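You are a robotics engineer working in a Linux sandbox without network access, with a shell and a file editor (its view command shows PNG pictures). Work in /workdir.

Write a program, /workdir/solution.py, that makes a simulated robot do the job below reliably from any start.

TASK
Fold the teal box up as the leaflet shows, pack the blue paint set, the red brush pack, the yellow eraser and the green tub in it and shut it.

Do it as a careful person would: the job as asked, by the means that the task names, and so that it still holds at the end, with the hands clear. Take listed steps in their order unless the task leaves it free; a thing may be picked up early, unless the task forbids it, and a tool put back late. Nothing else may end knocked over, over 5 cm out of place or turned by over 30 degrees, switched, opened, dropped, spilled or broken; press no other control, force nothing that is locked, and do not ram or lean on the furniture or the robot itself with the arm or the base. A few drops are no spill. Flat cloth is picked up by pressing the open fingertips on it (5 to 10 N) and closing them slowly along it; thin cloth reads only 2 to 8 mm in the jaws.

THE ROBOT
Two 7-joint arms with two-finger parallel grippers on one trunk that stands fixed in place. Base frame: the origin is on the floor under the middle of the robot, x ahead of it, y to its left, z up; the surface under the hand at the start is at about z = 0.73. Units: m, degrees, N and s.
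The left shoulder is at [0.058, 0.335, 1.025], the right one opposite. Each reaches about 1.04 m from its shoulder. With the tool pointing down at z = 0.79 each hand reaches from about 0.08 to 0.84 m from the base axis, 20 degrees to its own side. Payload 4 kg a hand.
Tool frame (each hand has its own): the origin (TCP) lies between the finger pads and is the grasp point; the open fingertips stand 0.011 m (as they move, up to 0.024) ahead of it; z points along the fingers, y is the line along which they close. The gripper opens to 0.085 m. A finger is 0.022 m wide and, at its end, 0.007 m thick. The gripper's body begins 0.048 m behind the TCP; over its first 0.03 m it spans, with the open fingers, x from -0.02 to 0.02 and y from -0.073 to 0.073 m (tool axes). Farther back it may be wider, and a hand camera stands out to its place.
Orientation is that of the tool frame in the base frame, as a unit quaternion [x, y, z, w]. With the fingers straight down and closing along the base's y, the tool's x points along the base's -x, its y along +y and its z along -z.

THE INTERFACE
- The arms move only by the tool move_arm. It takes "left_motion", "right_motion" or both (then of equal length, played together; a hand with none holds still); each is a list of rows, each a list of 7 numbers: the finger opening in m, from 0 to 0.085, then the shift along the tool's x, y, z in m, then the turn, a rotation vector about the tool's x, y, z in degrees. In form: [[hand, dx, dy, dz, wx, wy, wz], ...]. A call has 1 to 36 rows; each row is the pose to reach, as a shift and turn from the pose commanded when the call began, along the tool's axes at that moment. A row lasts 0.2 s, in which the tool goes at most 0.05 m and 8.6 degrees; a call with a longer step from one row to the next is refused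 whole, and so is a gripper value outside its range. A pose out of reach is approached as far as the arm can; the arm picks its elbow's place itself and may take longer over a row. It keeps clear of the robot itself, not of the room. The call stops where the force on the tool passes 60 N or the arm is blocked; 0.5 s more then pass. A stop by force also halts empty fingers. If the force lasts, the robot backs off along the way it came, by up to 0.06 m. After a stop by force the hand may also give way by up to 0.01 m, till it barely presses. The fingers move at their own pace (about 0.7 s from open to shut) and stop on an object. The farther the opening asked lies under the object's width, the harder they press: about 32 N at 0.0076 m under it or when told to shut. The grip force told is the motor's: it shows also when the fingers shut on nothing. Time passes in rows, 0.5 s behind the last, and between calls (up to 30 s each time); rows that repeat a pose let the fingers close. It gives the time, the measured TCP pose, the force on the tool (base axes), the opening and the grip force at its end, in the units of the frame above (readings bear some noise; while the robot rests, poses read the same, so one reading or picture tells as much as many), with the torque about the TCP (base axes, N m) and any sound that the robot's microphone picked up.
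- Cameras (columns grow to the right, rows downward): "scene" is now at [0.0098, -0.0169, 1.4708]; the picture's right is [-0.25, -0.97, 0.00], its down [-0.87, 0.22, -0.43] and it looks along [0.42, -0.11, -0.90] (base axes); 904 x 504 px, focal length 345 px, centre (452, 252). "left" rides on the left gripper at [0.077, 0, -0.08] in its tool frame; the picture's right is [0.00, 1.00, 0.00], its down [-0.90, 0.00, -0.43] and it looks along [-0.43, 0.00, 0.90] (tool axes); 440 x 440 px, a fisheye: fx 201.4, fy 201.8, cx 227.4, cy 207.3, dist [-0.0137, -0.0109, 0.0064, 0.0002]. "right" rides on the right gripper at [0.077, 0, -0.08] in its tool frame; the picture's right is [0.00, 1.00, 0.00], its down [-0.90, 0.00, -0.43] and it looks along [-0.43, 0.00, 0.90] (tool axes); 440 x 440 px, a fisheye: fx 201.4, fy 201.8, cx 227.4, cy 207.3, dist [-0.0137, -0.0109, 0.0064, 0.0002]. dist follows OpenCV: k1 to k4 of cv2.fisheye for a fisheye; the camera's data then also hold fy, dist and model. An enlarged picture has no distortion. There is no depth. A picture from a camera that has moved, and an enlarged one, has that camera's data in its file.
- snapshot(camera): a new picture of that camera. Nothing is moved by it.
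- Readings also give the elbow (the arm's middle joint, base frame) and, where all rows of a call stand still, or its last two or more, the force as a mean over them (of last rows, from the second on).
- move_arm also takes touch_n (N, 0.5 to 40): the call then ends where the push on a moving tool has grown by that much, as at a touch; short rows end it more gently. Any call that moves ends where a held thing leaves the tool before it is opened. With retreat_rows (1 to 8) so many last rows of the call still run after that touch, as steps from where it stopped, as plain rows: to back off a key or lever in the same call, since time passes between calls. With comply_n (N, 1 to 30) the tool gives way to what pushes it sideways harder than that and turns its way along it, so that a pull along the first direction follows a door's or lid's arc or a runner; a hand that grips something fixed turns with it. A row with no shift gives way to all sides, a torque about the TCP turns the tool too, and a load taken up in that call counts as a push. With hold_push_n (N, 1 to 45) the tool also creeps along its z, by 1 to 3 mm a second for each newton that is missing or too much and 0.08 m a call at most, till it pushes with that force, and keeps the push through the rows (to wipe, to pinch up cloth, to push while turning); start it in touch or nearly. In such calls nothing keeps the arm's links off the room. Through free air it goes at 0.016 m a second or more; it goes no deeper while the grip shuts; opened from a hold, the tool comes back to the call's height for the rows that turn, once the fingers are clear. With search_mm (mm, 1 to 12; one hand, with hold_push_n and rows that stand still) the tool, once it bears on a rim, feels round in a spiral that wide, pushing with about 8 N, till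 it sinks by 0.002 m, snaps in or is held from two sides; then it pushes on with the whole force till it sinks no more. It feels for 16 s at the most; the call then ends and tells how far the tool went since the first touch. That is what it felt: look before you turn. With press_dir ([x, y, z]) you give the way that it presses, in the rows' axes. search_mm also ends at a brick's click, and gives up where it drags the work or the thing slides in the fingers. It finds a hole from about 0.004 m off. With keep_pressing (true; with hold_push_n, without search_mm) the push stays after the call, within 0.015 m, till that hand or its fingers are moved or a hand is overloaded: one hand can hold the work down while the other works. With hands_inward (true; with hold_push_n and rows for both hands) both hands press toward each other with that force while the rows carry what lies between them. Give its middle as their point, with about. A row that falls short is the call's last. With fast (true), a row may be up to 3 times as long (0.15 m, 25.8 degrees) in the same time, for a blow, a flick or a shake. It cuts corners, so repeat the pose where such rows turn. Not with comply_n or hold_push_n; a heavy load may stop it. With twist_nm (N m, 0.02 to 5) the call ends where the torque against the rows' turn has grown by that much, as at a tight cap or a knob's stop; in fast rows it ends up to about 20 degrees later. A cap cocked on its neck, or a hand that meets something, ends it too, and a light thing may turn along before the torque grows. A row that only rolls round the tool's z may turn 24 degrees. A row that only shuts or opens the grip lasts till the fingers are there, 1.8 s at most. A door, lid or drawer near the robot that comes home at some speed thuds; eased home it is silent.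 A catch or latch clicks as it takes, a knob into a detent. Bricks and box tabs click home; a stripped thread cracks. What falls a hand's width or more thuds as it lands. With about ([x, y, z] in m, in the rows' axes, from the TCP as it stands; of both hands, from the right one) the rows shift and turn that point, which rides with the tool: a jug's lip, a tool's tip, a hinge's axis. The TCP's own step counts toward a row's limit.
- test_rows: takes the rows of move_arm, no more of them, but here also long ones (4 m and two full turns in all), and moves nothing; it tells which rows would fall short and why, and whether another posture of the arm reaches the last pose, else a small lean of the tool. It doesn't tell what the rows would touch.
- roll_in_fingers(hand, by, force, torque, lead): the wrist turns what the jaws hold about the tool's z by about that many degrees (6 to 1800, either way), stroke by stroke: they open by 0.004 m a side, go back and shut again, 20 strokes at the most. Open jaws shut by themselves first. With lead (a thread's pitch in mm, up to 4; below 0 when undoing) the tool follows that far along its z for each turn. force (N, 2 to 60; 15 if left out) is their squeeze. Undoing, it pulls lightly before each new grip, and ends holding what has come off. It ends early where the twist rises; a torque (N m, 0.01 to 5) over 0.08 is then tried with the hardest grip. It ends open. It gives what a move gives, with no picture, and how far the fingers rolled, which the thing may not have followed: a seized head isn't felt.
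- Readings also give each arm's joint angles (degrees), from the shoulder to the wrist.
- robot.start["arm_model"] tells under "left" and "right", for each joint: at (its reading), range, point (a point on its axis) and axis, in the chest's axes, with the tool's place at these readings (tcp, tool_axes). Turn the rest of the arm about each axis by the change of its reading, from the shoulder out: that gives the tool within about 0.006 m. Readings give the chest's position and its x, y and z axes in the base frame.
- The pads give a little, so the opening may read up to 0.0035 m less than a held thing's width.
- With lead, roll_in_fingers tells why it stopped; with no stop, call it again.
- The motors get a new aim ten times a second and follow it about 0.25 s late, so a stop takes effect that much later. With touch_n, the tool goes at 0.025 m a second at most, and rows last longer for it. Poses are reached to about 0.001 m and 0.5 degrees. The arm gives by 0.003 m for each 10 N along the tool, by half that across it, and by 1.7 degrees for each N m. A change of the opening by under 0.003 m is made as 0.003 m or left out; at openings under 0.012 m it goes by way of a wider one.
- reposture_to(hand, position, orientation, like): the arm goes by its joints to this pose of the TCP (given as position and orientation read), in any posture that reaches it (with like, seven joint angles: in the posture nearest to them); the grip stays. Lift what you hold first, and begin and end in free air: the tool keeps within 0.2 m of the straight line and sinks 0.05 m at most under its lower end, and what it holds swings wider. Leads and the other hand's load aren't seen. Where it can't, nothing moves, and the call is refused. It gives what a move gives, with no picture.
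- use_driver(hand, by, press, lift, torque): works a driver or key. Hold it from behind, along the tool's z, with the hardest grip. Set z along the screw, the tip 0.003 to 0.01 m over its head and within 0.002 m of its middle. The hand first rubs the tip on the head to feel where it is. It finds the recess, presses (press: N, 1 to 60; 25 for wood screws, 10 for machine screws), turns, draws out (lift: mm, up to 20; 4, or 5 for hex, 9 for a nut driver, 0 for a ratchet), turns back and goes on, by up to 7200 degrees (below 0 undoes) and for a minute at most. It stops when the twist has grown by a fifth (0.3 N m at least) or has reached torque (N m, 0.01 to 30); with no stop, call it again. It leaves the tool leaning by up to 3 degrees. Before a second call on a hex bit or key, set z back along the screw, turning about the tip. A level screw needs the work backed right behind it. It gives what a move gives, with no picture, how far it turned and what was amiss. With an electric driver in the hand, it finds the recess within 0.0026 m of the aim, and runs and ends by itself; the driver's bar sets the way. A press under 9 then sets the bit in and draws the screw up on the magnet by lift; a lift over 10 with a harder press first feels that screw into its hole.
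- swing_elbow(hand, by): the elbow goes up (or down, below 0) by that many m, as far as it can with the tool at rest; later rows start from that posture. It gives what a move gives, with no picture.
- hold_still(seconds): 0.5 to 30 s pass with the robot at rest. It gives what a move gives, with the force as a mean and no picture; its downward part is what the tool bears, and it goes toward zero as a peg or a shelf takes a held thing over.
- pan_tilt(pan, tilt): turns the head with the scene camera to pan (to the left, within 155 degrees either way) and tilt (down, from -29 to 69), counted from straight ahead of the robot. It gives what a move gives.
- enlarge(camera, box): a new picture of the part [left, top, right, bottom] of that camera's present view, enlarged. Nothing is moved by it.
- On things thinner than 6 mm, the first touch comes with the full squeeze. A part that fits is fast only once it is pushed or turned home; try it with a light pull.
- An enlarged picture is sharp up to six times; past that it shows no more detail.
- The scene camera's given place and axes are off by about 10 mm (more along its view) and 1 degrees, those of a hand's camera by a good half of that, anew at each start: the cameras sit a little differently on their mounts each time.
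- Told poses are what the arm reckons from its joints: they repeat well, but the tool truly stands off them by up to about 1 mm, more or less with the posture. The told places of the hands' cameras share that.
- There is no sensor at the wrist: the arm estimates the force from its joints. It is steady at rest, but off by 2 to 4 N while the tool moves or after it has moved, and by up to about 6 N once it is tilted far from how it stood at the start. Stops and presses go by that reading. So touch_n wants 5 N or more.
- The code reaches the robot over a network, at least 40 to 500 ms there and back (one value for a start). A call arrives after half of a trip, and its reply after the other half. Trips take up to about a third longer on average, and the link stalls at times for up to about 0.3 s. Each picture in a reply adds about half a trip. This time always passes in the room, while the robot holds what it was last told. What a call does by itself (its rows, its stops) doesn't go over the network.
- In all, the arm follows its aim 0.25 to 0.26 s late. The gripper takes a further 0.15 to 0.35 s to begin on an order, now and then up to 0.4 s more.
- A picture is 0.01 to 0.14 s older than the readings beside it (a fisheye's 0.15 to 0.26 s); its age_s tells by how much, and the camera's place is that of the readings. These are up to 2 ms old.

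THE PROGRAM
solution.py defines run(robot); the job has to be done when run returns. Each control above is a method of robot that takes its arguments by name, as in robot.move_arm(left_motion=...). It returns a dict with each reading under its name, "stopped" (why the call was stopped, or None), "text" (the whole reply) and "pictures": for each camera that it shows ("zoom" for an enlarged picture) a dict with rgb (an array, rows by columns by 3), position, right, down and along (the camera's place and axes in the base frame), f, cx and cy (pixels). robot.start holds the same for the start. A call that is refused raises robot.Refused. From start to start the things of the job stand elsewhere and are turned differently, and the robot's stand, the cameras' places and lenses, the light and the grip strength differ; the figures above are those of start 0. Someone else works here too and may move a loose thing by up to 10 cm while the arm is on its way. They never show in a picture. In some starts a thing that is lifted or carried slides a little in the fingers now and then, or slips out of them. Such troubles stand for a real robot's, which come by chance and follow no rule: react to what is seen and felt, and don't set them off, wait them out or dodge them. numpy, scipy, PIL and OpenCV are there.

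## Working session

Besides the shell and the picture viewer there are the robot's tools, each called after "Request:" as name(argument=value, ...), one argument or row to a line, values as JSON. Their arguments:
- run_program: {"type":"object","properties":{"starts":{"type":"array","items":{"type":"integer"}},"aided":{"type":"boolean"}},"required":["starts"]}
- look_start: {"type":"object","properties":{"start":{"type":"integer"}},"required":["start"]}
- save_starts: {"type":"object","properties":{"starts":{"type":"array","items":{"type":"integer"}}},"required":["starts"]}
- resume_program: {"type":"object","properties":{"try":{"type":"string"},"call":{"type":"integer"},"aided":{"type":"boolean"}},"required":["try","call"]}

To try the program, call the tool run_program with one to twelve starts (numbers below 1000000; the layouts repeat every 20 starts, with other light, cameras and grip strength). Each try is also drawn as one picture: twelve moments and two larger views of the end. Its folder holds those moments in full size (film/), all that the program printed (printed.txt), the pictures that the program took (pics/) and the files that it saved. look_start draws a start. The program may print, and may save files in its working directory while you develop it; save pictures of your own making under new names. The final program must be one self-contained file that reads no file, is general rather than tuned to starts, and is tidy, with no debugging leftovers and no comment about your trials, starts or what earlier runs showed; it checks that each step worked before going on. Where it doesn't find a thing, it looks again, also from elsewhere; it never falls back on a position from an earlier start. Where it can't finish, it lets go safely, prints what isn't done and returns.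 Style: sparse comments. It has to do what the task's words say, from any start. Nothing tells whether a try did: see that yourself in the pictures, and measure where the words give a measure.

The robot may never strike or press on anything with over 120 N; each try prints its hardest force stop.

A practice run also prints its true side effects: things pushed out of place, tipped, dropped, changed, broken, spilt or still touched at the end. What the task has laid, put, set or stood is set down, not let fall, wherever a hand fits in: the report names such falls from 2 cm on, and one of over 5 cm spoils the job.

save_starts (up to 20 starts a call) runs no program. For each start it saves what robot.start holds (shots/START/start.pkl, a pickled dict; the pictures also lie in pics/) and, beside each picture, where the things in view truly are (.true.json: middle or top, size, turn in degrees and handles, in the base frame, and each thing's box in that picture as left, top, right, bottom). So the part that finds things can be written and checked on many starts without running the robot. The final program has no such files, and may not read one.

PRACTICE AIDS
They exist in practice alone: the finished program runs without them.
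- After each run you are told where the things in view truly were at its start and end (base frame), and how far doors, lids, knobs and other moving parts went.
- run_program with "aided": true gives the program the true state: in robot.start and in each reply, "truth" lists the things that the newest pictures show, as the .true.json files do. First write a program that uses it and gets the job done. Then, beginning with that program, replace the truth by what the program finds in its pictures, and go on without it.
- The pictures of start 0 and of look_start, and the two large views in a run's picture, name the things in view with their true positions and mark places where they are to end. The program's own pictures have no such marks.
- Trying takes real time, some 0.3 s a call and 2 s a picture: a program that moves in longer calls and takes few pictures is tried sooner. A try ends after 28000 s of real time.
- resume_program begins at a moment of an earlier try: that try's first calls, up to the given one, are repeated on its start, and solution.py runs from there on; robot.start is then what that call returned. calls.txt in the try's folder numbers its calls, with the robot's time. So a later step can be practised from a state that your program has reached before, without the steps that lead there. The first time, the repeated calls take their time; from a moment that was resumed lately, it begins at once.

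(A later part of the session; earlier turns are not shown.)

```bash
cd /workdir && ls && ls dev runs | head -80 && cat dev/lib.py dev/dbg.py
```

```text
__pycache__
dev
last.sh
pics
runs
sheet.py
shots
solution.py
start0
tmp
dev:
arm.py
dbg.py
e1.py
e2.py
e3.py
e4.py
e5.py
e6.py
e7.py
fake.py
handgrid.py
lay.py
lib.py
mk.sh
p1.py
p2.py
p3.py

runs:
002_start19
003_start19
004_start19
005_start19
006_start19
007_start19
008_start19
009_start19
010_start19
011_start19
012_start19
013_start19
014_start19
015_start19
016_start19
017_start19
018_start19
019_start19
020_start19
021_start19
022_start19
023_start19
024_start19
import re
import numpy as np, cv2
from scipy.spatial.transform import Rotation as Rot

HANDS = ('left', 'right')
EX, EY, EZ = np.eye(3)


def unit(v):
    v = np.asarray(v, float)
    return v / np.linalg.norm(v)


def turn(axis, deg):
    return Rot.from_rotvec(unit(axis) * np.radians(deg)).as_matrix()


def tip_ahead(opening):
    s = (opening / 2 - 0.0055) / 0.0575
    return 0.011 + 0.0575 * (np.sqrt(1 - s * s) - 0.766)


def stance(cam, lean=0.0, toward=0.0):
    """Fingers down, camera at heading cam; the hand leans by lean toward heading toward."""
    x = turn(EZ, cam) @ EX
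    R = np.column_stack([x, np.cross(-EZ, x), -EZ])
    return turn(turn(EZ, toward) @ EY, lean) @ R


class Pose:
    def __init__(self, p, R, w):
        self.p, self.R, self.w = np.array(p, float), R, w

    def moved(self, d=(0, 0, 0), w=None):
        return Pose(self.p + d, self.R, self.w if w is None else w)


def blend(a, b, t):
    r = Rot.from_matrix(a.R.T @ b.R).as_rotvec()
    return Pose(a.p + (b.p - a.p) * t, a.R @ Rot.from_rotvec(r * t).as_matrix(), b.w)


class Rig:
    def __init__(self, robot):
        self.robot = robot
        self.last = robot.start
        self.cmd = {h: self.measured(h) for h in HANDS}
        for h in HANDS:
            w = self.cmd[h].w
            self.cmd[h].w = 0.085 if w > 0.083 else 0.0 if w < 0.003 else w

    def measured(self, h):
        r = self.last
        return Pose(r[h + '_position'], Rot.from_quat(r[h + '_orientation']).as_matrix(), r[h + '_grip_width'])

    def force(self, h):
        return np.array(self.last[h + '_wrist_force'])

    def resync(self, h, pressing=False):
        m = self.measured(h)
        if pressing:
            m.p = m.p - m.R @ (m.R.T @ self.force(h) * [1.5e-4, 1.5e-4, 3e-4])
        self.cmd[h] = Pose(m.p, m.R, self.cmd[h].w)

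    def go(self, left=None, right=None, step=0.03, deg=8.0, through=20, **kw):
        paths = {h: (p if isinstance(p, list) else [p]) for h, p in zip(HANDS, (left, right)) if p is not None}
        n = max(map(len, paths.values()))
        rows = {h: [] for h in paths}
        at = {h: self.cmd[h] for h in paths}
        for i in range(n):
            to = {h: p[min(i, len(p) - 1)] for h, p in paths.items()}
            k = 1
            for h in paths:
                ang = np.degrees(Rot.from_matrix(at[h].R.T @ to[h].R).magnitude())
                k = max(k, int(np.ceil(np.linalg.norm(to[h].p - at[h].p) / step - 1e-6)), int(np.ceil(ang / deg - 1e-6)))
            for h in paths:
                rows[h] += [blend(at[h], to[h], (j + 1) / k) for j in range(k)]
            at = to
        total = len(next(iter(rows.values())))
        i = 0
        while i < total:
            args = {}
            for h in paths:
                c = self.cmd[h]
                args[h + '_motion'] = [[float(np.clip(q.w, 0, 0.085)), *map(float, c.R.T @ (q.p - c.p)),
                                        *map(float, Rot.from_matrix(c.R.T @ q.R).as_rotvec(degrees=True))]
                                       for q in rows[h][i:i + 36]]
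            self.last = self.robot.move_arm(**args, **kw)
            why = self.last['stopped']
            if why and through and 'left the tool' in why:
                n = int(re.search(r'row (\d+)', why).group(1))
                for h in paths:
                    self.resync(h)
                    self.cmd[h].w = rows[h][min(i + n, total) - 1].w
                return self.go(**{h: rows[h][min(i + n, total) - 1:] for h in paths}, step=step, deg=deg, through=through - 1, **kw)
            for h in paths:
                self.cmd[h] = rows[h][i:i + 36][-1]
            if why or 'hold_push_n' in kw:
                for h in paths:
                    self.resync(h, 'hold_push_n' in kw)
                if why:
                    return False
            i += 36
        return True

    def roll(self, **by):
        """Rolls the tools about their z by so many degrees."""
        n = int(np.ceil(max(map(abs, by.values())) / 20))
        self.last = self.robot.move_arm(**{h + '_motion': [[self.cmd[h].w, 0, 0, 0, 0, 0, a * (i + 1) / n] for i in range(n)]
                                           for h, a in by.items()})
        for h, a in by.items():
            c = self.cmd[h]
            self.cmd[h] = Pose(c.p, c.R @ turn(EZ, a), c.w)

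    def jump(self, h, pose, like=None):
        kw = {} if like is None else {'like': [float(v) for v in like]}
        self.last = self.robot.reposture_to(hand=h, position=pose.p.tolist(), orientation=Rot.from_matrix(pose.R).as_quat().tolist(), **kw)
        self.resync(h)


class Frame:
    def __init__(self, o, yaw):
        self.o, self.yaw, self.R = np.array(o, float), yaw, turn(EZ, yaw)

    def world(self, mm):
        return self.o + self.R @ np.asarray(mm, float) / 1000

    def local(self, p):
        return (np.asarray(p) - self.o) @ self.R * 1000

    def tip(self, mm, R, w=0.0, at=(0, 0, 0)):
        """Pose with the point at (tool axes, mm, from the middle of the fingertips) at mm."""
        Rw = self.R @ R
        return Pose(self.world(mm) - Rw @ (np.array(at) / 1000 + EZ * tip_ahead(w)), Rw, w)


SHORT = {'right side': 'Sn', 'left side': 'Sf', 'right front ear': 'EFn', 'left front ear': 'EFf', 'right back ear': 'EBn', 'left back ear': 'EBf',
         'front wall': 'F', 'wall top': 'T', 'inner wall': 'I', 'back wall': 'B', 'lid': 'L', 'lid flap': 'P', 'right lid wing': 'Wn', 'left lid wing': 'Wf'}


def note(*a):
    with open('log.txt', 'a') as f: print(*a, file=f)


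def true_frame(r, old=None):
    for t in r.get('truth') or []:
        if t['name'] == 'teal box':
            return Frame([t['centre'][0], t['centre'][1], 0.73], t['yaw'] + 180)
    return old


def log(g, B, tag='', hands=HANDS):
    r = g.last
    s = '%-10s t%.0f' % (tag, r['clock'])
    for h in hands:
        m = g.measured(h)
        tip = B.local(m.p + m.R[:, 2] * tip_ahead(m.w))
        s += ' | %s %s e%s F%s w%.1f' % (h[0].upper(), np.round(tip, 1).tolist(), np.round(B.local(m.p) - B.local(g.cmd[h].p), 1).tolist(), np.round(g.force(h) @ B.R, 1).tolist(), m.w * 1000)
    s = s.replace(', ', ',')
    for t in r.get('truth') or []:
        if t['name'] == 'teal box':
            s += ' | box %s y%.0f t%.0f' % (np.round(B.local(t['centre'])).astype(int).tolist(), (t['yaw'] - B.yaw) % 360 - 180, t['tilt'])
    A = {SHORT[t['name'][9:]]: t['now'] for t in r.get('truth') or [] if 'now' in t}
    s += ' ' + ' '.join(('%s%.1f' if abs(A[k]) < 10 else '%s%.0f') % (k, A[k]) for k in SHORT.values() if k in A and abs(A[k]) > 0.25)
    if r['stopped']: s += ' STOP ' + str(r['stopped'])[8:60]
    extra = [l for l in r['text'].split('\n') if l.split(':')[0] not in r and not l.startswith('stopped') and 'times; it has' not in l]
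    if r.get('sound'): extra.append(str(r['sound']))
    note(s, *extra)


def zoom(g, B, c=(0, 0, 20), half=0.22):
    cam = g.robot.start['pictures'].get('scene') or g.robot.snapshot(camera='scene')['pictures']['scene']
    d = B.world(c) - cam['position']; z = d @ cam['along']
    u, v = d @ cam['right'] / z * cam['f'] + cam['cx'], d @ cam['down'] / z * cam['f'] + cam['cy']
    k = half / z * cam['f']
    return g.robot.enlarge(camera='scene', box=[int(max(0, u - k)), int(max(0, v - k * .56)), int(min(904, u + k)), int(min(504, v + k * .56))])
```

```bash
cd /workdir && cat dev/p1.py dev/e7.py dev/mk.sh last.sh sheet.py
```

```text
def facing(R, d):
    return np.sign(R[:, 1] @ d)


def ang(g, name):
    return ([t['now'] for t in g.last['truth'] if t['name'] == 'teal box ' + name] or [None])[0]


def sind(a): return np.sin(np.radians(a))
def cosd(a): return np.cos(np.radians(a))


LIKE = [0, 40, 0, 90, 0, 60, -100]
CAM = {'left': 90, 'right': -90}
OTHER = {'left': 'right', 'right': 'left'}


def bear(g, h, pose, force):
    """Presses down at pose (which just touches); returns the depth in mm that gives about that force."""
    g.go(**{h: pose.moved(EZ * 0.007)})
    f0 = g.force(h)[2]
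    g.go(**{h: pose.moved(EZ * -0.008)}, step=0.005)
    give = (g.measured(h).p[2] - g.cmd[h].p[2]) * 1000
    depth = 8 + np.clip((force / max(g.force(h)[2] - f0, 4) - 1) * max(give, 4), -3, 9)
    g.go(**{h: pose.moved(EZ * -depth / 1000)}, step=0.005)
    return depth


def peel(g, B, h, hinge, out, L, cam, top=16, d=11, force=20, l0=-3, over=13, ease=0, more=0):
    R0 = stance(cam); axis = np.cross(out, EZ); sg = facing(R0, -out)
    def P(d, z, lean, w):
        return B.tip(hinge - out * d + EZ * z, turn(axis, lean) @ R0, w / 1000, [0, sg * w / 2, 0])
    w0, w1 = L + d + 5, L + d - over
    if g.cmd[h].p[2] > 0.79: g.go(**{h: P(d, 80, l0, w0)})
    depth = bear(g, h, P(d, 2.6, l0, w0), force)
    dd = d - over / 2
    g.go(**{h: [P(dd, 2.6 - depth, l0, w1)] * 3})
    ok = g.go(**{h: [P(dd, 2.6 - depth * (1 - ease * t), l0 + (top - l0) * t, w1 - more * t) for t in np.linspace(0, 1, int(top / 4) + 2)[1:]]}, through=0); log(g, B, 'rock%.0f' % depth, (h,))
    g.go(**{h: [P(d, 8, top, min(85, w0 + 8))] * 2})
    return ok


def arc(g, B, h, hinge, out, L, cam, a0, bite=5, z0=2):
    R0 = stance(cam); sg = facing(R0, out); w = 0.085
    def Q(d, z, lean=-8): return B.tip(hinge + out * d + EZ * z, turn(np.cross(out, EZ), lean) @ R0, w, [0, sg * w * 500, 0])
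    g.go(**{h: [Q(L + 7, 35), Q(L + 5, z0)]})
    path = [Q((L - bite) * cosd(a) - 2, z0 + (L - 3) * (sind(a) - sind(a0))) for a in np.linspace(a0, 65, 6)]
    g.go(**{h: path[:1] * 2 + path[1:] + [Q(0, L - 17, 0)]}, step=0.005); log(g, B, 'arc', (h,))
    return Q


def overbend(g, B, h, hinge, out, Q, r, top):
    def P(a): return Q(r * cosd(a), 1.3 + r * sind(a), 0)
    g.go(**{h: [P(a) for a in np.linspace(90, top + 6, 5)]}, step=0.012)
    aim = top + 6
    for _ in range(3):
        m = g.measured(h); sg = facing(m.R, B.R @ out)
        p = B.local(m.p + m.R @ [0, sg * m.w / 2, tip_ahead(m.w)]) - hinge
        a = np.degrees(np.arctan2(p[2] - 1.3, p @ out)) - 1.5
        log(g, B, 'ob%.0f/%.0f' % (a, aim), (h,))
        if a > top - 1.5: break
        aim = min(aim + (top - a) * 2.2, 185)
        g.go(**{h: P(aim)}, step=0.005)
    g.last = g.robot.hold_still(seconds=8); log(g, B, 'held', ())
    g.go(**{h: [P(a) for a in np.linspace(aim, 90, 4)] + [Q(25, r, 0)]}, step=0.03); log(g, B, 'rest', ())


def drag(g, B, h, T):
    R = stance(0)
    g.go(**{h: B.tip([0, -40, 60], R, .08)})
    d = bear(g, h, B.tip([0, -40, 2.6], R, .08), 10)
    g.go(**{h: T.tip([0, -40, 2.6 - d], R, .08)}, step=0.012, deg=4); log(g, T, 'drag', (h,))
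    g.go(**{h: T.tip([0, -40, 70], R, .08)})


def hold(g, B, h, x, y, w=0.055, lean=20, force=18):
    R = stance(CAM[h], lean, CAM[h])
    g.go(**{h: B.tip([x, y, 80], R, w)})
    bear(g, h, B.tip([x, y, 2.6 + 11 * sind(lean)], R, w), force)


def away(g, B, h, y=150):
    c = g.cmd[h]
    g.go(**{h: [c.moved((0, 0, 0.84 - min(c.p[2], 0.84))), B.tip([0, np.sign(CAM[h]) * y, 100], stance(CAM[h]), c.w)]})


def ear(g, B, h, sx, sy, top=140, wait=7, z=14, r=36):
    R = stance(CAM[h]); c = np.array([sx * 81.5, sy * 83.3, z])
    def Q(a, t=0, up=0):
        u = np.array([-sx * sind(a), sy * cosd(a), 0]); n = np.array([sx * cosd(a), sy * sind(a), 0])
        half = 1.3 + abs(n @ R[:, 0]) * 11 + abs(n @ R[:, 1]) * 10
        return B.tip(c + u * r + n * (half + t) + EZ * up, R, 0)
    g.go(**{h: [Q(-25, 14, 70), Q(-25, 14)]})
    g.go(**{h: [Q(a) for a in np.linspace(-20, top, 11)]}, step=0.015)
    g.last = g.robot.hold_still(seconds=wait); log(g, B, 'ear', ())
    g.go(**{h: [Q(a) for a in np.linspace(top, 65, 5)] + [Q(65, 0, 70)]}, step=0.02); log(g, B, 'rest', ())


def strip(a, b, c, r=50.2):
    p = np.array([86.6, 1.3]); t = 0
    for L, d in ((51.2, a), (6.7, b), (r, c)):
        t += d; p = p + L * np.array([cosd(t), sind(t)])
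    return p


def sides(g):
    for s, h in ((-1, 'left'), (1, 'right')):
        sy = np.sign(CAM[h]); name = 'left side' if s > 0 else 'right side'
        out = s * EX; hinge = np.array([s * 81.5, sy * 35, 0])
        for k in range(5):
            a = ang(g, name)
            if a > 9: break
            peel(g, true_frame(g.last), h, hinge, out, 51.2, CAM[h], **(dict(top=29, d=28, force=17, ease=.3, more=4) if a > 2 else {}))
        B = true_frame(g.last); log(g, B, 'rest', ())
        g.go(**{h: B.tip([s * 100, sy * 35, 60], stance(CAM[h]), .085)})
        hold(g, B, OTHER[h], -s * 18, -sy * 55, 0.05)
        Q = arc(g, B, h, hinge, out, 51.2, CAM[h], ang(g, name))
        assert ang(g, name) > 60
        overbend(g, B, h, hinge, out, Q, 40, 145)
        away(g, B, h)
        away(g, B, OTHER[h])


def ears(g):
    for h in ('right', 'left'):
        B = true_frame(g.last); sy = np.sign(CAM[h])
        g.go(**{h: g.cmd[h].moved(w=0)})
        hold(g, B, OTHER[h], 0, -sy * 35, 0.05, force=12)
        ear(g, B, h, -1, sy); ear(g, B, h, 1, sy)
        away(g, B, h)
        if h == 'right': away(g, B, 'left')


def front_up(g):
    h = 'left'; B = true_frame(g.last)
    g.go(left=B.tip([0, 150, 100], stance(0), 0.07))
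    hinge = np.array([0, 137.8, 0])
    for k in range(5):
        a = ang(g, 'inner wall')
        if a > 5: break
        peel(g, true_frame(g.last), h, hinge, EY, 56.9, 0, **(dict(top=32, d=20, force=16, ease=.25, more=4) if k else dict(top=30, force=18, ease=.25)))
    B = true_frame(g.last); log(g, B, 'rest', ())
    a0 = np.array([ang(g, k) for k in ('front wall', 'wall top', 'inner wall')])
    R0 = stance(0); sg = facing(R0, EY)
    def Q(p, lean=-8, w=0.07): return B.tip([0, p[0], p[1]], turn(np.cross(EY, EZ), lean) @ R0, w, [0, sg * w * 500, 0])
    e0 = strip(*a0); low = min(e0[1] - 2, 12)
    g.go(left=[Q(e0 + [8, 15]), Q(e0 + [6, -low])])
    path = [Q(strip(*(a0 + np.array([1.6, 1.2, 1.1]) * u)) - [5 * max(0, 1 - u / 20), low], w=0.07 if u < 20 else 0.04) for u in np.linspace(0, 38, 11)]
    g.go(left=path[:1] * 2 + path[1:], step=0.007); log(g, B, 'arc', (h,))
    g.last = g.robot.hold_still(seconds=4)
    g.go(left=[Q([110, 100], w=.04), Q([170, 105], w=.04), Q([190, 130], w=.04)]); log(g, B, 'rest', ())


def roll_over(g):
    B = true_frame(g.last); L_ = ('left',)
    R0 = stance(0); sg = facing(R0, EY)
    def Q(p, w, lean): return B.tip([0, p[0], p[1]], stance(0, lean, 90), w / 1000, [0, -sg * w / 2, 0])
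    def on(F, S, lean, r=43):
        t = F + S; e = 180 - t
        return strip(F, S / 2, S / 2, r) + (1.3 + 6 * max(0, sind(e - lean))) * np.array([sind(t), -cosd(t)])
    g.go(left=[Q([165, 120], 60, 35), Q([160, 90], 60, 35)])
    for F, S, w, lean in ((60, 29, 60, 35), (88, 40, 60, 35), (90, 70, 60, 35), (90, 95, 60, 35), (90, 120, 50, 33), (90, 140, 36, 22), (90, 160, 24, 10), (90, 180, 12, 0)):
        g.go(left=Q(on(F, S, lean), w, lean), step=0.006, deg=3); log(g, B, 'F%d S%d' % (F, S), L_)
        if S in (95, 140): zoom(g, B, (0, 70, 20), half=0.14)
    for w in (8, 0):
        g.go(left=[B.tip([0, 83.3, 12], R0, w / 1000)] * 4); log(g, B, 'w%d' % w, L_)
    zoom(g, B, (0, 70, 20), half=0.14)
    g.go(left=[B.tip([0, 83.3, 12], R0, .05)] * 4); log(g, B, 'open', L_)
    g.go(left=[B.tip([0, 83.3, 100], R0, .05), B.tip([0, 200, 120], R0, .05)]); log(g, B, 'up', L_)
    zoom(g, B, (0, 70, 20), half=0.14)


def run(robot):
    g = Rig(robot); B = true_frame(robot.start)
    g.go(left=g.cmd['left'].moved((-0.1, 0.1, 0), w=0.04), right=g.cmd['right'].moved((-0.1, -0.1, 0)))
    T = Frame([0.42, -0.17 if B.yaw % 360 < 10 else -0.2, 0.73], 0)
    drag(g, B, 'right', T); zoom(g, T, half=0.2)
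    B = true_frame(g.last); away(g, B, 'right')
    g.jump('left', B.tip([0, 150, 200], stance(90), .06), LIKE)
    sides(g); ears(g); front_up(g); roll_over(g)
#!/bin/bash
cd /workdir/dev; cat lib.py dbg.py "$@" > ../solution.py; python3 -m py_compile ../solution.py
#!/bin/bash
d=$(ls -d /workdir/runs/*/ | tail -${2:-1} | head -1); echo $d; cut -c1-${1:-260} $d/log.txt
import cv2,glob,sys,numpy as np
# usage: sheet.py pattern [cols] [scale] [run index from the end] [slice]
pat=sys.argv[1]; cols=int(sys.argv[2]) if len(sys.argv)>2 else 2; sc=float(sys.argv[3]) if len(sys.argv)>3 else 0.7
k=sys.argv[4] if len(sys.argv)>4 else '1'
d=sorted(glob.glob('/workdir/runs/*/'),key=lambda s:int(s.split('/')[-2].split('_')[0]))[-int(k)] if k.isdigit() and len(k)<3 else glob.glob('/workdir/runs/'+k+'*/')[0]
f=sorted(glob.glob(d+pat))
if len(sys.argv)>5: f=eval('f['+sys.argv[5]+']') if ':' in sys.argv[5] else [f[int(i)] for i in sys.argv[5].split(',')]
ims=[]
for p in f:
    im=cv2.imread(p); im=cv2.resize(im,None,fx=sc,fy=sc,interpolation=cv2.INTER_AREA)
    cv2.putText(im,p.split('/')[-1][:-4],(4,14),0,.5,(0,0,255),1); ims.append(im)
H=max(i.shape[0] for i in ims); W=max(i.shape[1] for i in ims)
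o=np.zeros((H*((len(ims)+cols-1)//cols),W*cols,3),np.uint8)
for i,im in enumerate(ims): o[i//cols*H:i//cols*H+im.shape[0],i%cols*W:i%cols*W+im.shape[1]]=im
cv2.imwrite('/workdir/tmp/a.png',o); print(d,len(ims),o.shape)
```

```bash
cd /workdir && cat dev/fake.py dev/arm.py
```

```text
"""Kinematic dry run: python3 dev/fake.py [start] [xc yc]"""
import sys, json, glob, pickle, runpy, os, copy, traceback, numpy as np
from scipy.spatial.transform import Rotation as Rot
from scipy.spatial import cKDTree
sys.path.insert(0, '/workdir/dev'); from arm import Arm
NAMES = 'right side,left side,right front ear,left front ear,right back ear,left back ear,front wall,wall top,inner wall,back wall,lid,lid flap,right lid wing,left lid wing'.split(',')
def box(x, y, z, n=5):
    g = np.stack(np.meshgrid(*[np.linspace(a, b, max(2, int(abs(b - a) / 9) + 1)) for a, b in (x, y, z)]), -1).reshape(-1, 3); return g
def cloud(w):
    w = w * 500; t = 24 - 13 * (w / 42.5) ** 2
    P = [box((-19, 19), (-40, 40), (-100, -48)), box((-52, -29), (-17, 17), (-118, -82)), box((64, 97), (-14, 14), (-112, -81)), box((35, 78), (-45, 45), (-162, -134))]
    a = np.linspace(0, 6.28, 20)
    P += [np.c_[39 * np.cos(a), 39 * np.sin(a), 0 * a + z] for z in range(-350, -95, 12)]
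    for s in (-1, 1):
        P += [box((-11, 11), (s * w, s * (w + 12)), (t - 37, t))]
        for k in np.linspace(0, 1, 6):
            P += [box((-17, 17), (s * ((w + 25) * (1 - k) + (61 + w / 5) * k),) * 2, ((t - 49) * (1 - k) + (-62 - w / 2) * k,) * 2)]
    return np.vstack(P) / 1000
class Fake:
    class Refused(Exception): pass
    def __init__(s, n, at=None):
        s.start = pickle.load(open(f'/workdir/shots/{n}/start.pkl', 'rb'))
        T = json.load(open(glob.glob(f'/workdir/shots/{n}/pics/*scene*.true.json')[0]))['things']
        T = [t for t in T if 'now' not in t] + [{'name': 'teal box ' + k, 'now': 70.0} for k in NAMES]
        if at:
            b = [t for t in T if t['name'] == 'teal box'][0]; b['centre'][:2] = at[:2]; b['yaw'] = -180 + (at[2] if len(at) > 2 else 0)
        s.start['truth'] = T; s.st = dict(s.start); s.t = 0; s.n = 0; s.seen = set()
        s.arm = {h: Arm(s.start, h) for h in ('left', 'right')}
        s.q = {h: np.array(s.start[h + '_joint angles']) for h in s.arm}
        s.P = {h: (np.array(s.start[h + '_position']), Rot.from_quat(s.start[h + '_orientation']).as_matrix(), 0.085) for h in s.arm}
    def warn(s, kind, msg):
        where = '>'.join('%s:%d' % (f.name, f.lineno) for f in traceback.extract_stack() if 'solution' in f.filename and f.name not in ('go', 'jump'))
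        if (kind, where) not in s.seen: s.seen.add((kind, where)); print('call', s.n, kind, msg, where)
    def check(s, hs):
        for h in hs:
            p, R, w = s.P[h]; s.q[h], e = s.arm[h].ik(p, R, s.q[h])
            if e > 0.002: s.warn('reach ' + h, '%.3f q%s' % (e, np.round(s.q[h]).tolist()))
        C = {h: cloud(s.P[h][2]) @ s.P[h][1].T + s.P[h][0] for h in s.P}
        d = cKDTree(C['left']).query(C['right'])[0].min()
        if d < 0.015: s.warn('hands', '%.0f mm' % (d * 1000))
    def reply(s):
        s.n += 1; r = dict(s.st); r.update(clock=s.t, stopped=None, text='', pictures={})
        for h, (p, R, w) in s.P.items():
            r[h + '_position'] = p.tolist(); r[h + '_orientation'] = Rot.from_matrix(R).as_quat().tolist(); r[h + '_grip_width'] = w; r[h + '_joint angles'] = s.q[h].tolist()
        return r
    def move_arm(s, left_motion=None, right_motion=None, **kw):
        M = {h: np.array(m) for h, m in (('left', left_motion), ('right', right_motion)) if m is not None}; P0 = dict(s.P)
        n = len(next(iter(M.values()))); assert 1 <= n <= 36 and all(len(m) == n for m in M.values())
        for i in range(n):
            for h, m in M.items():
                p, R, _ = P0[h]; p2, R2 = p + R @ m[i, 1:4], R @ Rot.from_rotvec(m[i, 4:], degrees=True).as_matrix()
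                rv = Rot.from_matrix(s.P[h][1].T @ R2).as_rotvec(degrees=True)
                assert np.linalg.norm(p2 - s.P[h][0]) < 0.0501 and (np.linalg.norm(rv) < 8.6 or np.linalg.norm(rv[:2]) < 1e-3 and abs(rv[2]) < 24) and 0 <= m[i, 0] <= 0.085
                s.P[h] = (p2, R2, m[i, 0])
            if i % 2 == (n - 1) % 2: s.check(M)
        s.t += n * 0.2 + 0.8; return s.reply()
    def reposture_to(s, hand, position, orientation, like=None):
        s.P[hand] = (np.array(position), Rot.from_quat(orientation).as_matrix(), s.P[hand][2])
        if like is not None: s.q[hand] = np.array(like)
        s.check([hand]); s.t += 4; return s.reply()
    def hold_still(s, seconds): s.t += seconds; return s.reply()
    def pan_tilt(s, pan, tilt): return s.reply()
    def snapshot(s, camera): return {'pictures': {camera: s.start['pictures'][camera]}, 'text': ''}
    def enlarge(s, camera, box): return {'pictures': {'zoom': s.start['pictures']['scene']}, 'text': ''}
if __name__ == '__main__':
    os.makedirs('/workdir/tmp/dry', exist_ok=True); os.chdir('/workdir/tmp/dry'); open('log.txt', 'w')
    f = Fake(int(sys.argv[1]) if len(sys.argv) > 1 else 19, [float(v) for v in sys.argv[2:]] or [0.42, -0.17])
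    runpy.run_path('/workdir/solution.py')['run'](f); print('dry ok: %d calls, %.0f s' % (f.n, f.t))
import numpy as np, pickle
from scipy.spatial.transform import Rotation as Rot
class Arm:
    def __init__(s, start, hand):
        m=start['arm_model'][hand]; s.at=np.array(m['at']); s.rng=np.array(m['range'])
        s.pt=np.array(m['point']); s.ax=np.array(m['axis']); s.ax/=np.linalg.norm(s.ax,axis=1)[:,None]
        s.tcp=np.array(m['tcp']); s.R0=np.array(m['tool_axes']).T
        s.c=np.array(start['chest position'])
    def fk(s,q):
        R=np.eye(3); t=s.c.copy(); P=[];A=[]
        for i in range(7):
            P.append(R@s.pt[i]+t); A.append(R@s.ax[i])
            r=Rot.from_rotvec(s.ax[i]*np.radians(q[i]-s.at[i])).as_matrix()
            t=t+R@(s.pt[i]-r@s.pt[i]); R=R@r
        return R@s.tcp+t, R@s.R0, np.array(P), np.array(A)
    def ik(s,p,R,q,n=60):
        q=np.array(q,float)
        for _ in range(n):
            pp,RR,P,A=s.fk(q)
            e=np.r_[p-pp,0.3*Rot.from_matrix(R@RR.T).as_rotvec()]
            if np.linalg.norm(e)<1e-4: break
            J=np.vstack([np.cross(A,pp-P).T,0.3*A.T])
            d=np.degrees(J.T@np.linalg.solve(J@J.T+1e-4*np.eye(6),e))
            d*=min(1,15/np.abs(d).max())
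            q=np.clip(q+d,s.rng[:,0]+2,s.rng[:,1]-2)
        return q,np.linalg.norm(e)
```

```bash
cd /workdir && ls runs/024_start19/pics runs/024_start19/film; cut -c1-260 runs/024_start19/log.txt; ls tmp; ls runs/002_start19/pics runs/003_start19/pics
```

```text
runs/024_start19/film:
00_281s.png
01_281s.png
02_291s.png
03_291s.png
04_295s.png
05_295s.png
06_309s.png
07_309s.png
08_312s.png
09_312s.png
10_313s.png
11_313s.png

runs/024_start19/pics:
140_scene.json
140_scene.png
141_zoom.json
141_zoom.png
145_scene.json
145_scene.png
146_zoom.json
146_zoom.png
153_scene.json
153_scene.png
154_zoom.json
154_zoom.png
157_scene.json
157_scene.png
158_zoom.json
158_zoom.png
F54 S29    t286 | L [-0.0,154.9,70.9] e[-0.0,-0.3,-0.7] F[0.8,0.2,-0.2] w59.6 | box [0, 0, 1] y0 t0 Sn74 Sf73 EFn76 EFf79 F54 T18 I11
F70 S45    t288 | L [-0.1,114.8,77.5] e[-0.1,-0.1,-0.3] F[-0.8,2.7,0.1] w59.6 | box [0, 0, 1] y0 t0 Sn73 Sf73 EFn85 EFf85 F76 T20 I12
F75 S75    t289 | L [0.4,86.8,61.6] e[0.4,-0.2,0.1] F[1.4,2.0,2.9] w60.5 | box [0, 0, 1] y0 t0 Sn73 Sf74 EFn100 EFf100 F92 T27 I17
F78 S102   t291 | L [0.9,76.8,47.3] e[0.8,0.2,6.1] F[0.0,6.5,12.9] w62.0 | box [0, 0, 1] y0 t0 Sn76 Sf76 EFn110 EFf110 F95 T36 I31
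F82 S120   t292 | L [1.0,66.6,47.8] e[0.9,-5.9,17.1] F[-4.2,2.1,28.7] w59.2 | box [0, 0, 1] y0 t0 Sn77 Sf77 EFn110 EFf110 F95 T27 I50
F85 S140   t295 | L [0.9,72.5,27.2] e[0.9,-1.7,3.1] F[-0.9,-0.4,6.2] w59.6 | box [0, 0, 1] y0 t0 Sn78 Sf78 EFn85 EFf85 F73 T30 I65
F88 S160   t300 | L [1.0,77.3,21.1] e[0.9,-0.9,1.4] F[0.8,1.5,5.4] w60.1 | box [0, 0, 1] y0 t0 Sn78 Sf78 EFn86 EFf86 F74 T31 I65
F90 S180   t301 | L [1.2,83.0,21.4] e[1.2,-1.5,2.5] F[0.2,1.1,7.4] w67.1 | box [0, 0, 1] y0 t0 Sn78 Sf78 EFn91 EFf91 F78 T29 I68
w8         t303 | L [1.1,82.5,20.7] e[1.0,-0.7,1.6] F[0.3,1.6,7.2] w66.4 | box [0, 0, 1] y0 t0 Sn79 Sf79 EFn91 EFf91 F78 T29 I68
w0         t309 | L [0.9,82.8,19.8] e[0.8,-0.4,1.3] F[0.5,1.8,6.6] w65.1 | box [0, 0, 1] y0 t0 Sn79 Sf79 EFn90 EFf90 F77 T30 I69
open       t310 | L [1.0,82.5,18.5] e[0.9,-0.7,2.3] F[0.4,2.0,8.5] w68.4 | box [0, 0, 1] y0 t0 Sn80 Sf80 EFn92 EFf92 F78 T30 I70
up         t312 | L [-0.6,201.6,118.0] e[-0.6,1.5,-2.0] F[0.7,-2.0,-1.3] w50.4 | box [0, -1, 1] y0 t0 Sn78 Sf78 EFf79 F54 T18 I39
a.png
dry
m0.png
m1.png
ortho.png
runs/002_start19/pics:
000_left.json
000_left.png
000_right.json
000_right.png
000_scene.json
000_scene.png
002_zoom.json
002_zoom.png
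003_zoom.json
003_zoom.png
004_zoom.json
004_zoom.png
005_zoom.json
005_zoom.png
006_zoom.json
006_zoom.png
007_zoom.json
007_zoom.png
008_zoom.json
008_zoom.png
009_zoom.json
009_zoom.png
010_zoom.json
010_zoom.png
011_zoom.json
011_zoom.png
012_zoom.json
012_zoom.png
013_zoom.json
013_zoom.png
014_scene.json
014_scene.png
015_zoom.json
015_zoom.png

runs/003_start19/pics:
000_left.json
000_left.png
000_right.json
000_right.png
000_scene.json
000_scene.png
002_zoom.json
002_zoom.png
003_zoom.json
003_zoom.png
004_zoom.json
004_zoom.png
005_zoom.json
005_zoom.png
006_zoom.json
006_zoom.png
007_zoom.json
007_zoom.png
008_zoom.json
008_zoom.png
009_zoom.json
009_zoom.png
010_zoom.json
010_zoom.png
012_zoom.json
012_zoom.png
```

View /workdir/runs/003_start19/pics/008_zoom.png

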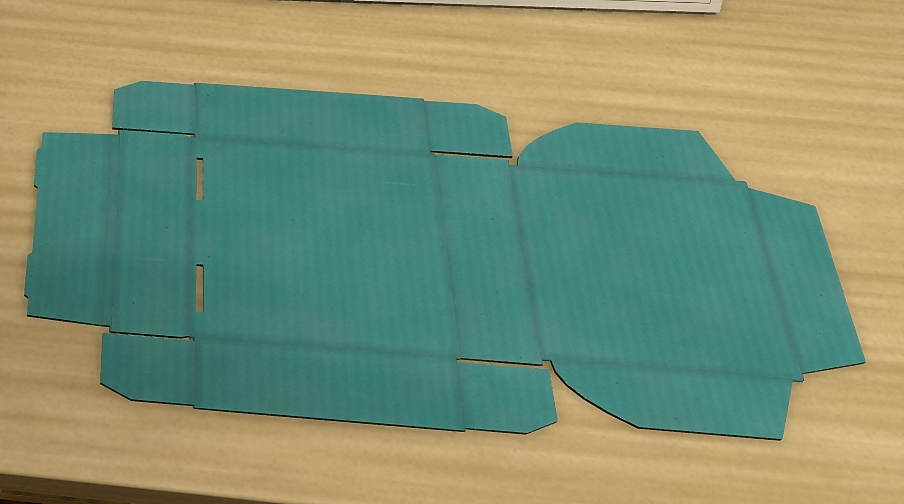

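```bash
cd /workdir && python3 sheet.py 'pics/*zoom.png' 2 0.75 024 && cp tmp/a.png tmp/b.png && python3 sheet.py 'pics/*zoom.png' 3 0.5 002
```

```text
/workdir/runs/024_start19/ 4 (756, 1356, 3)
/workdir/runs/002_start19/ 13 (1260, 1356, 3)
```

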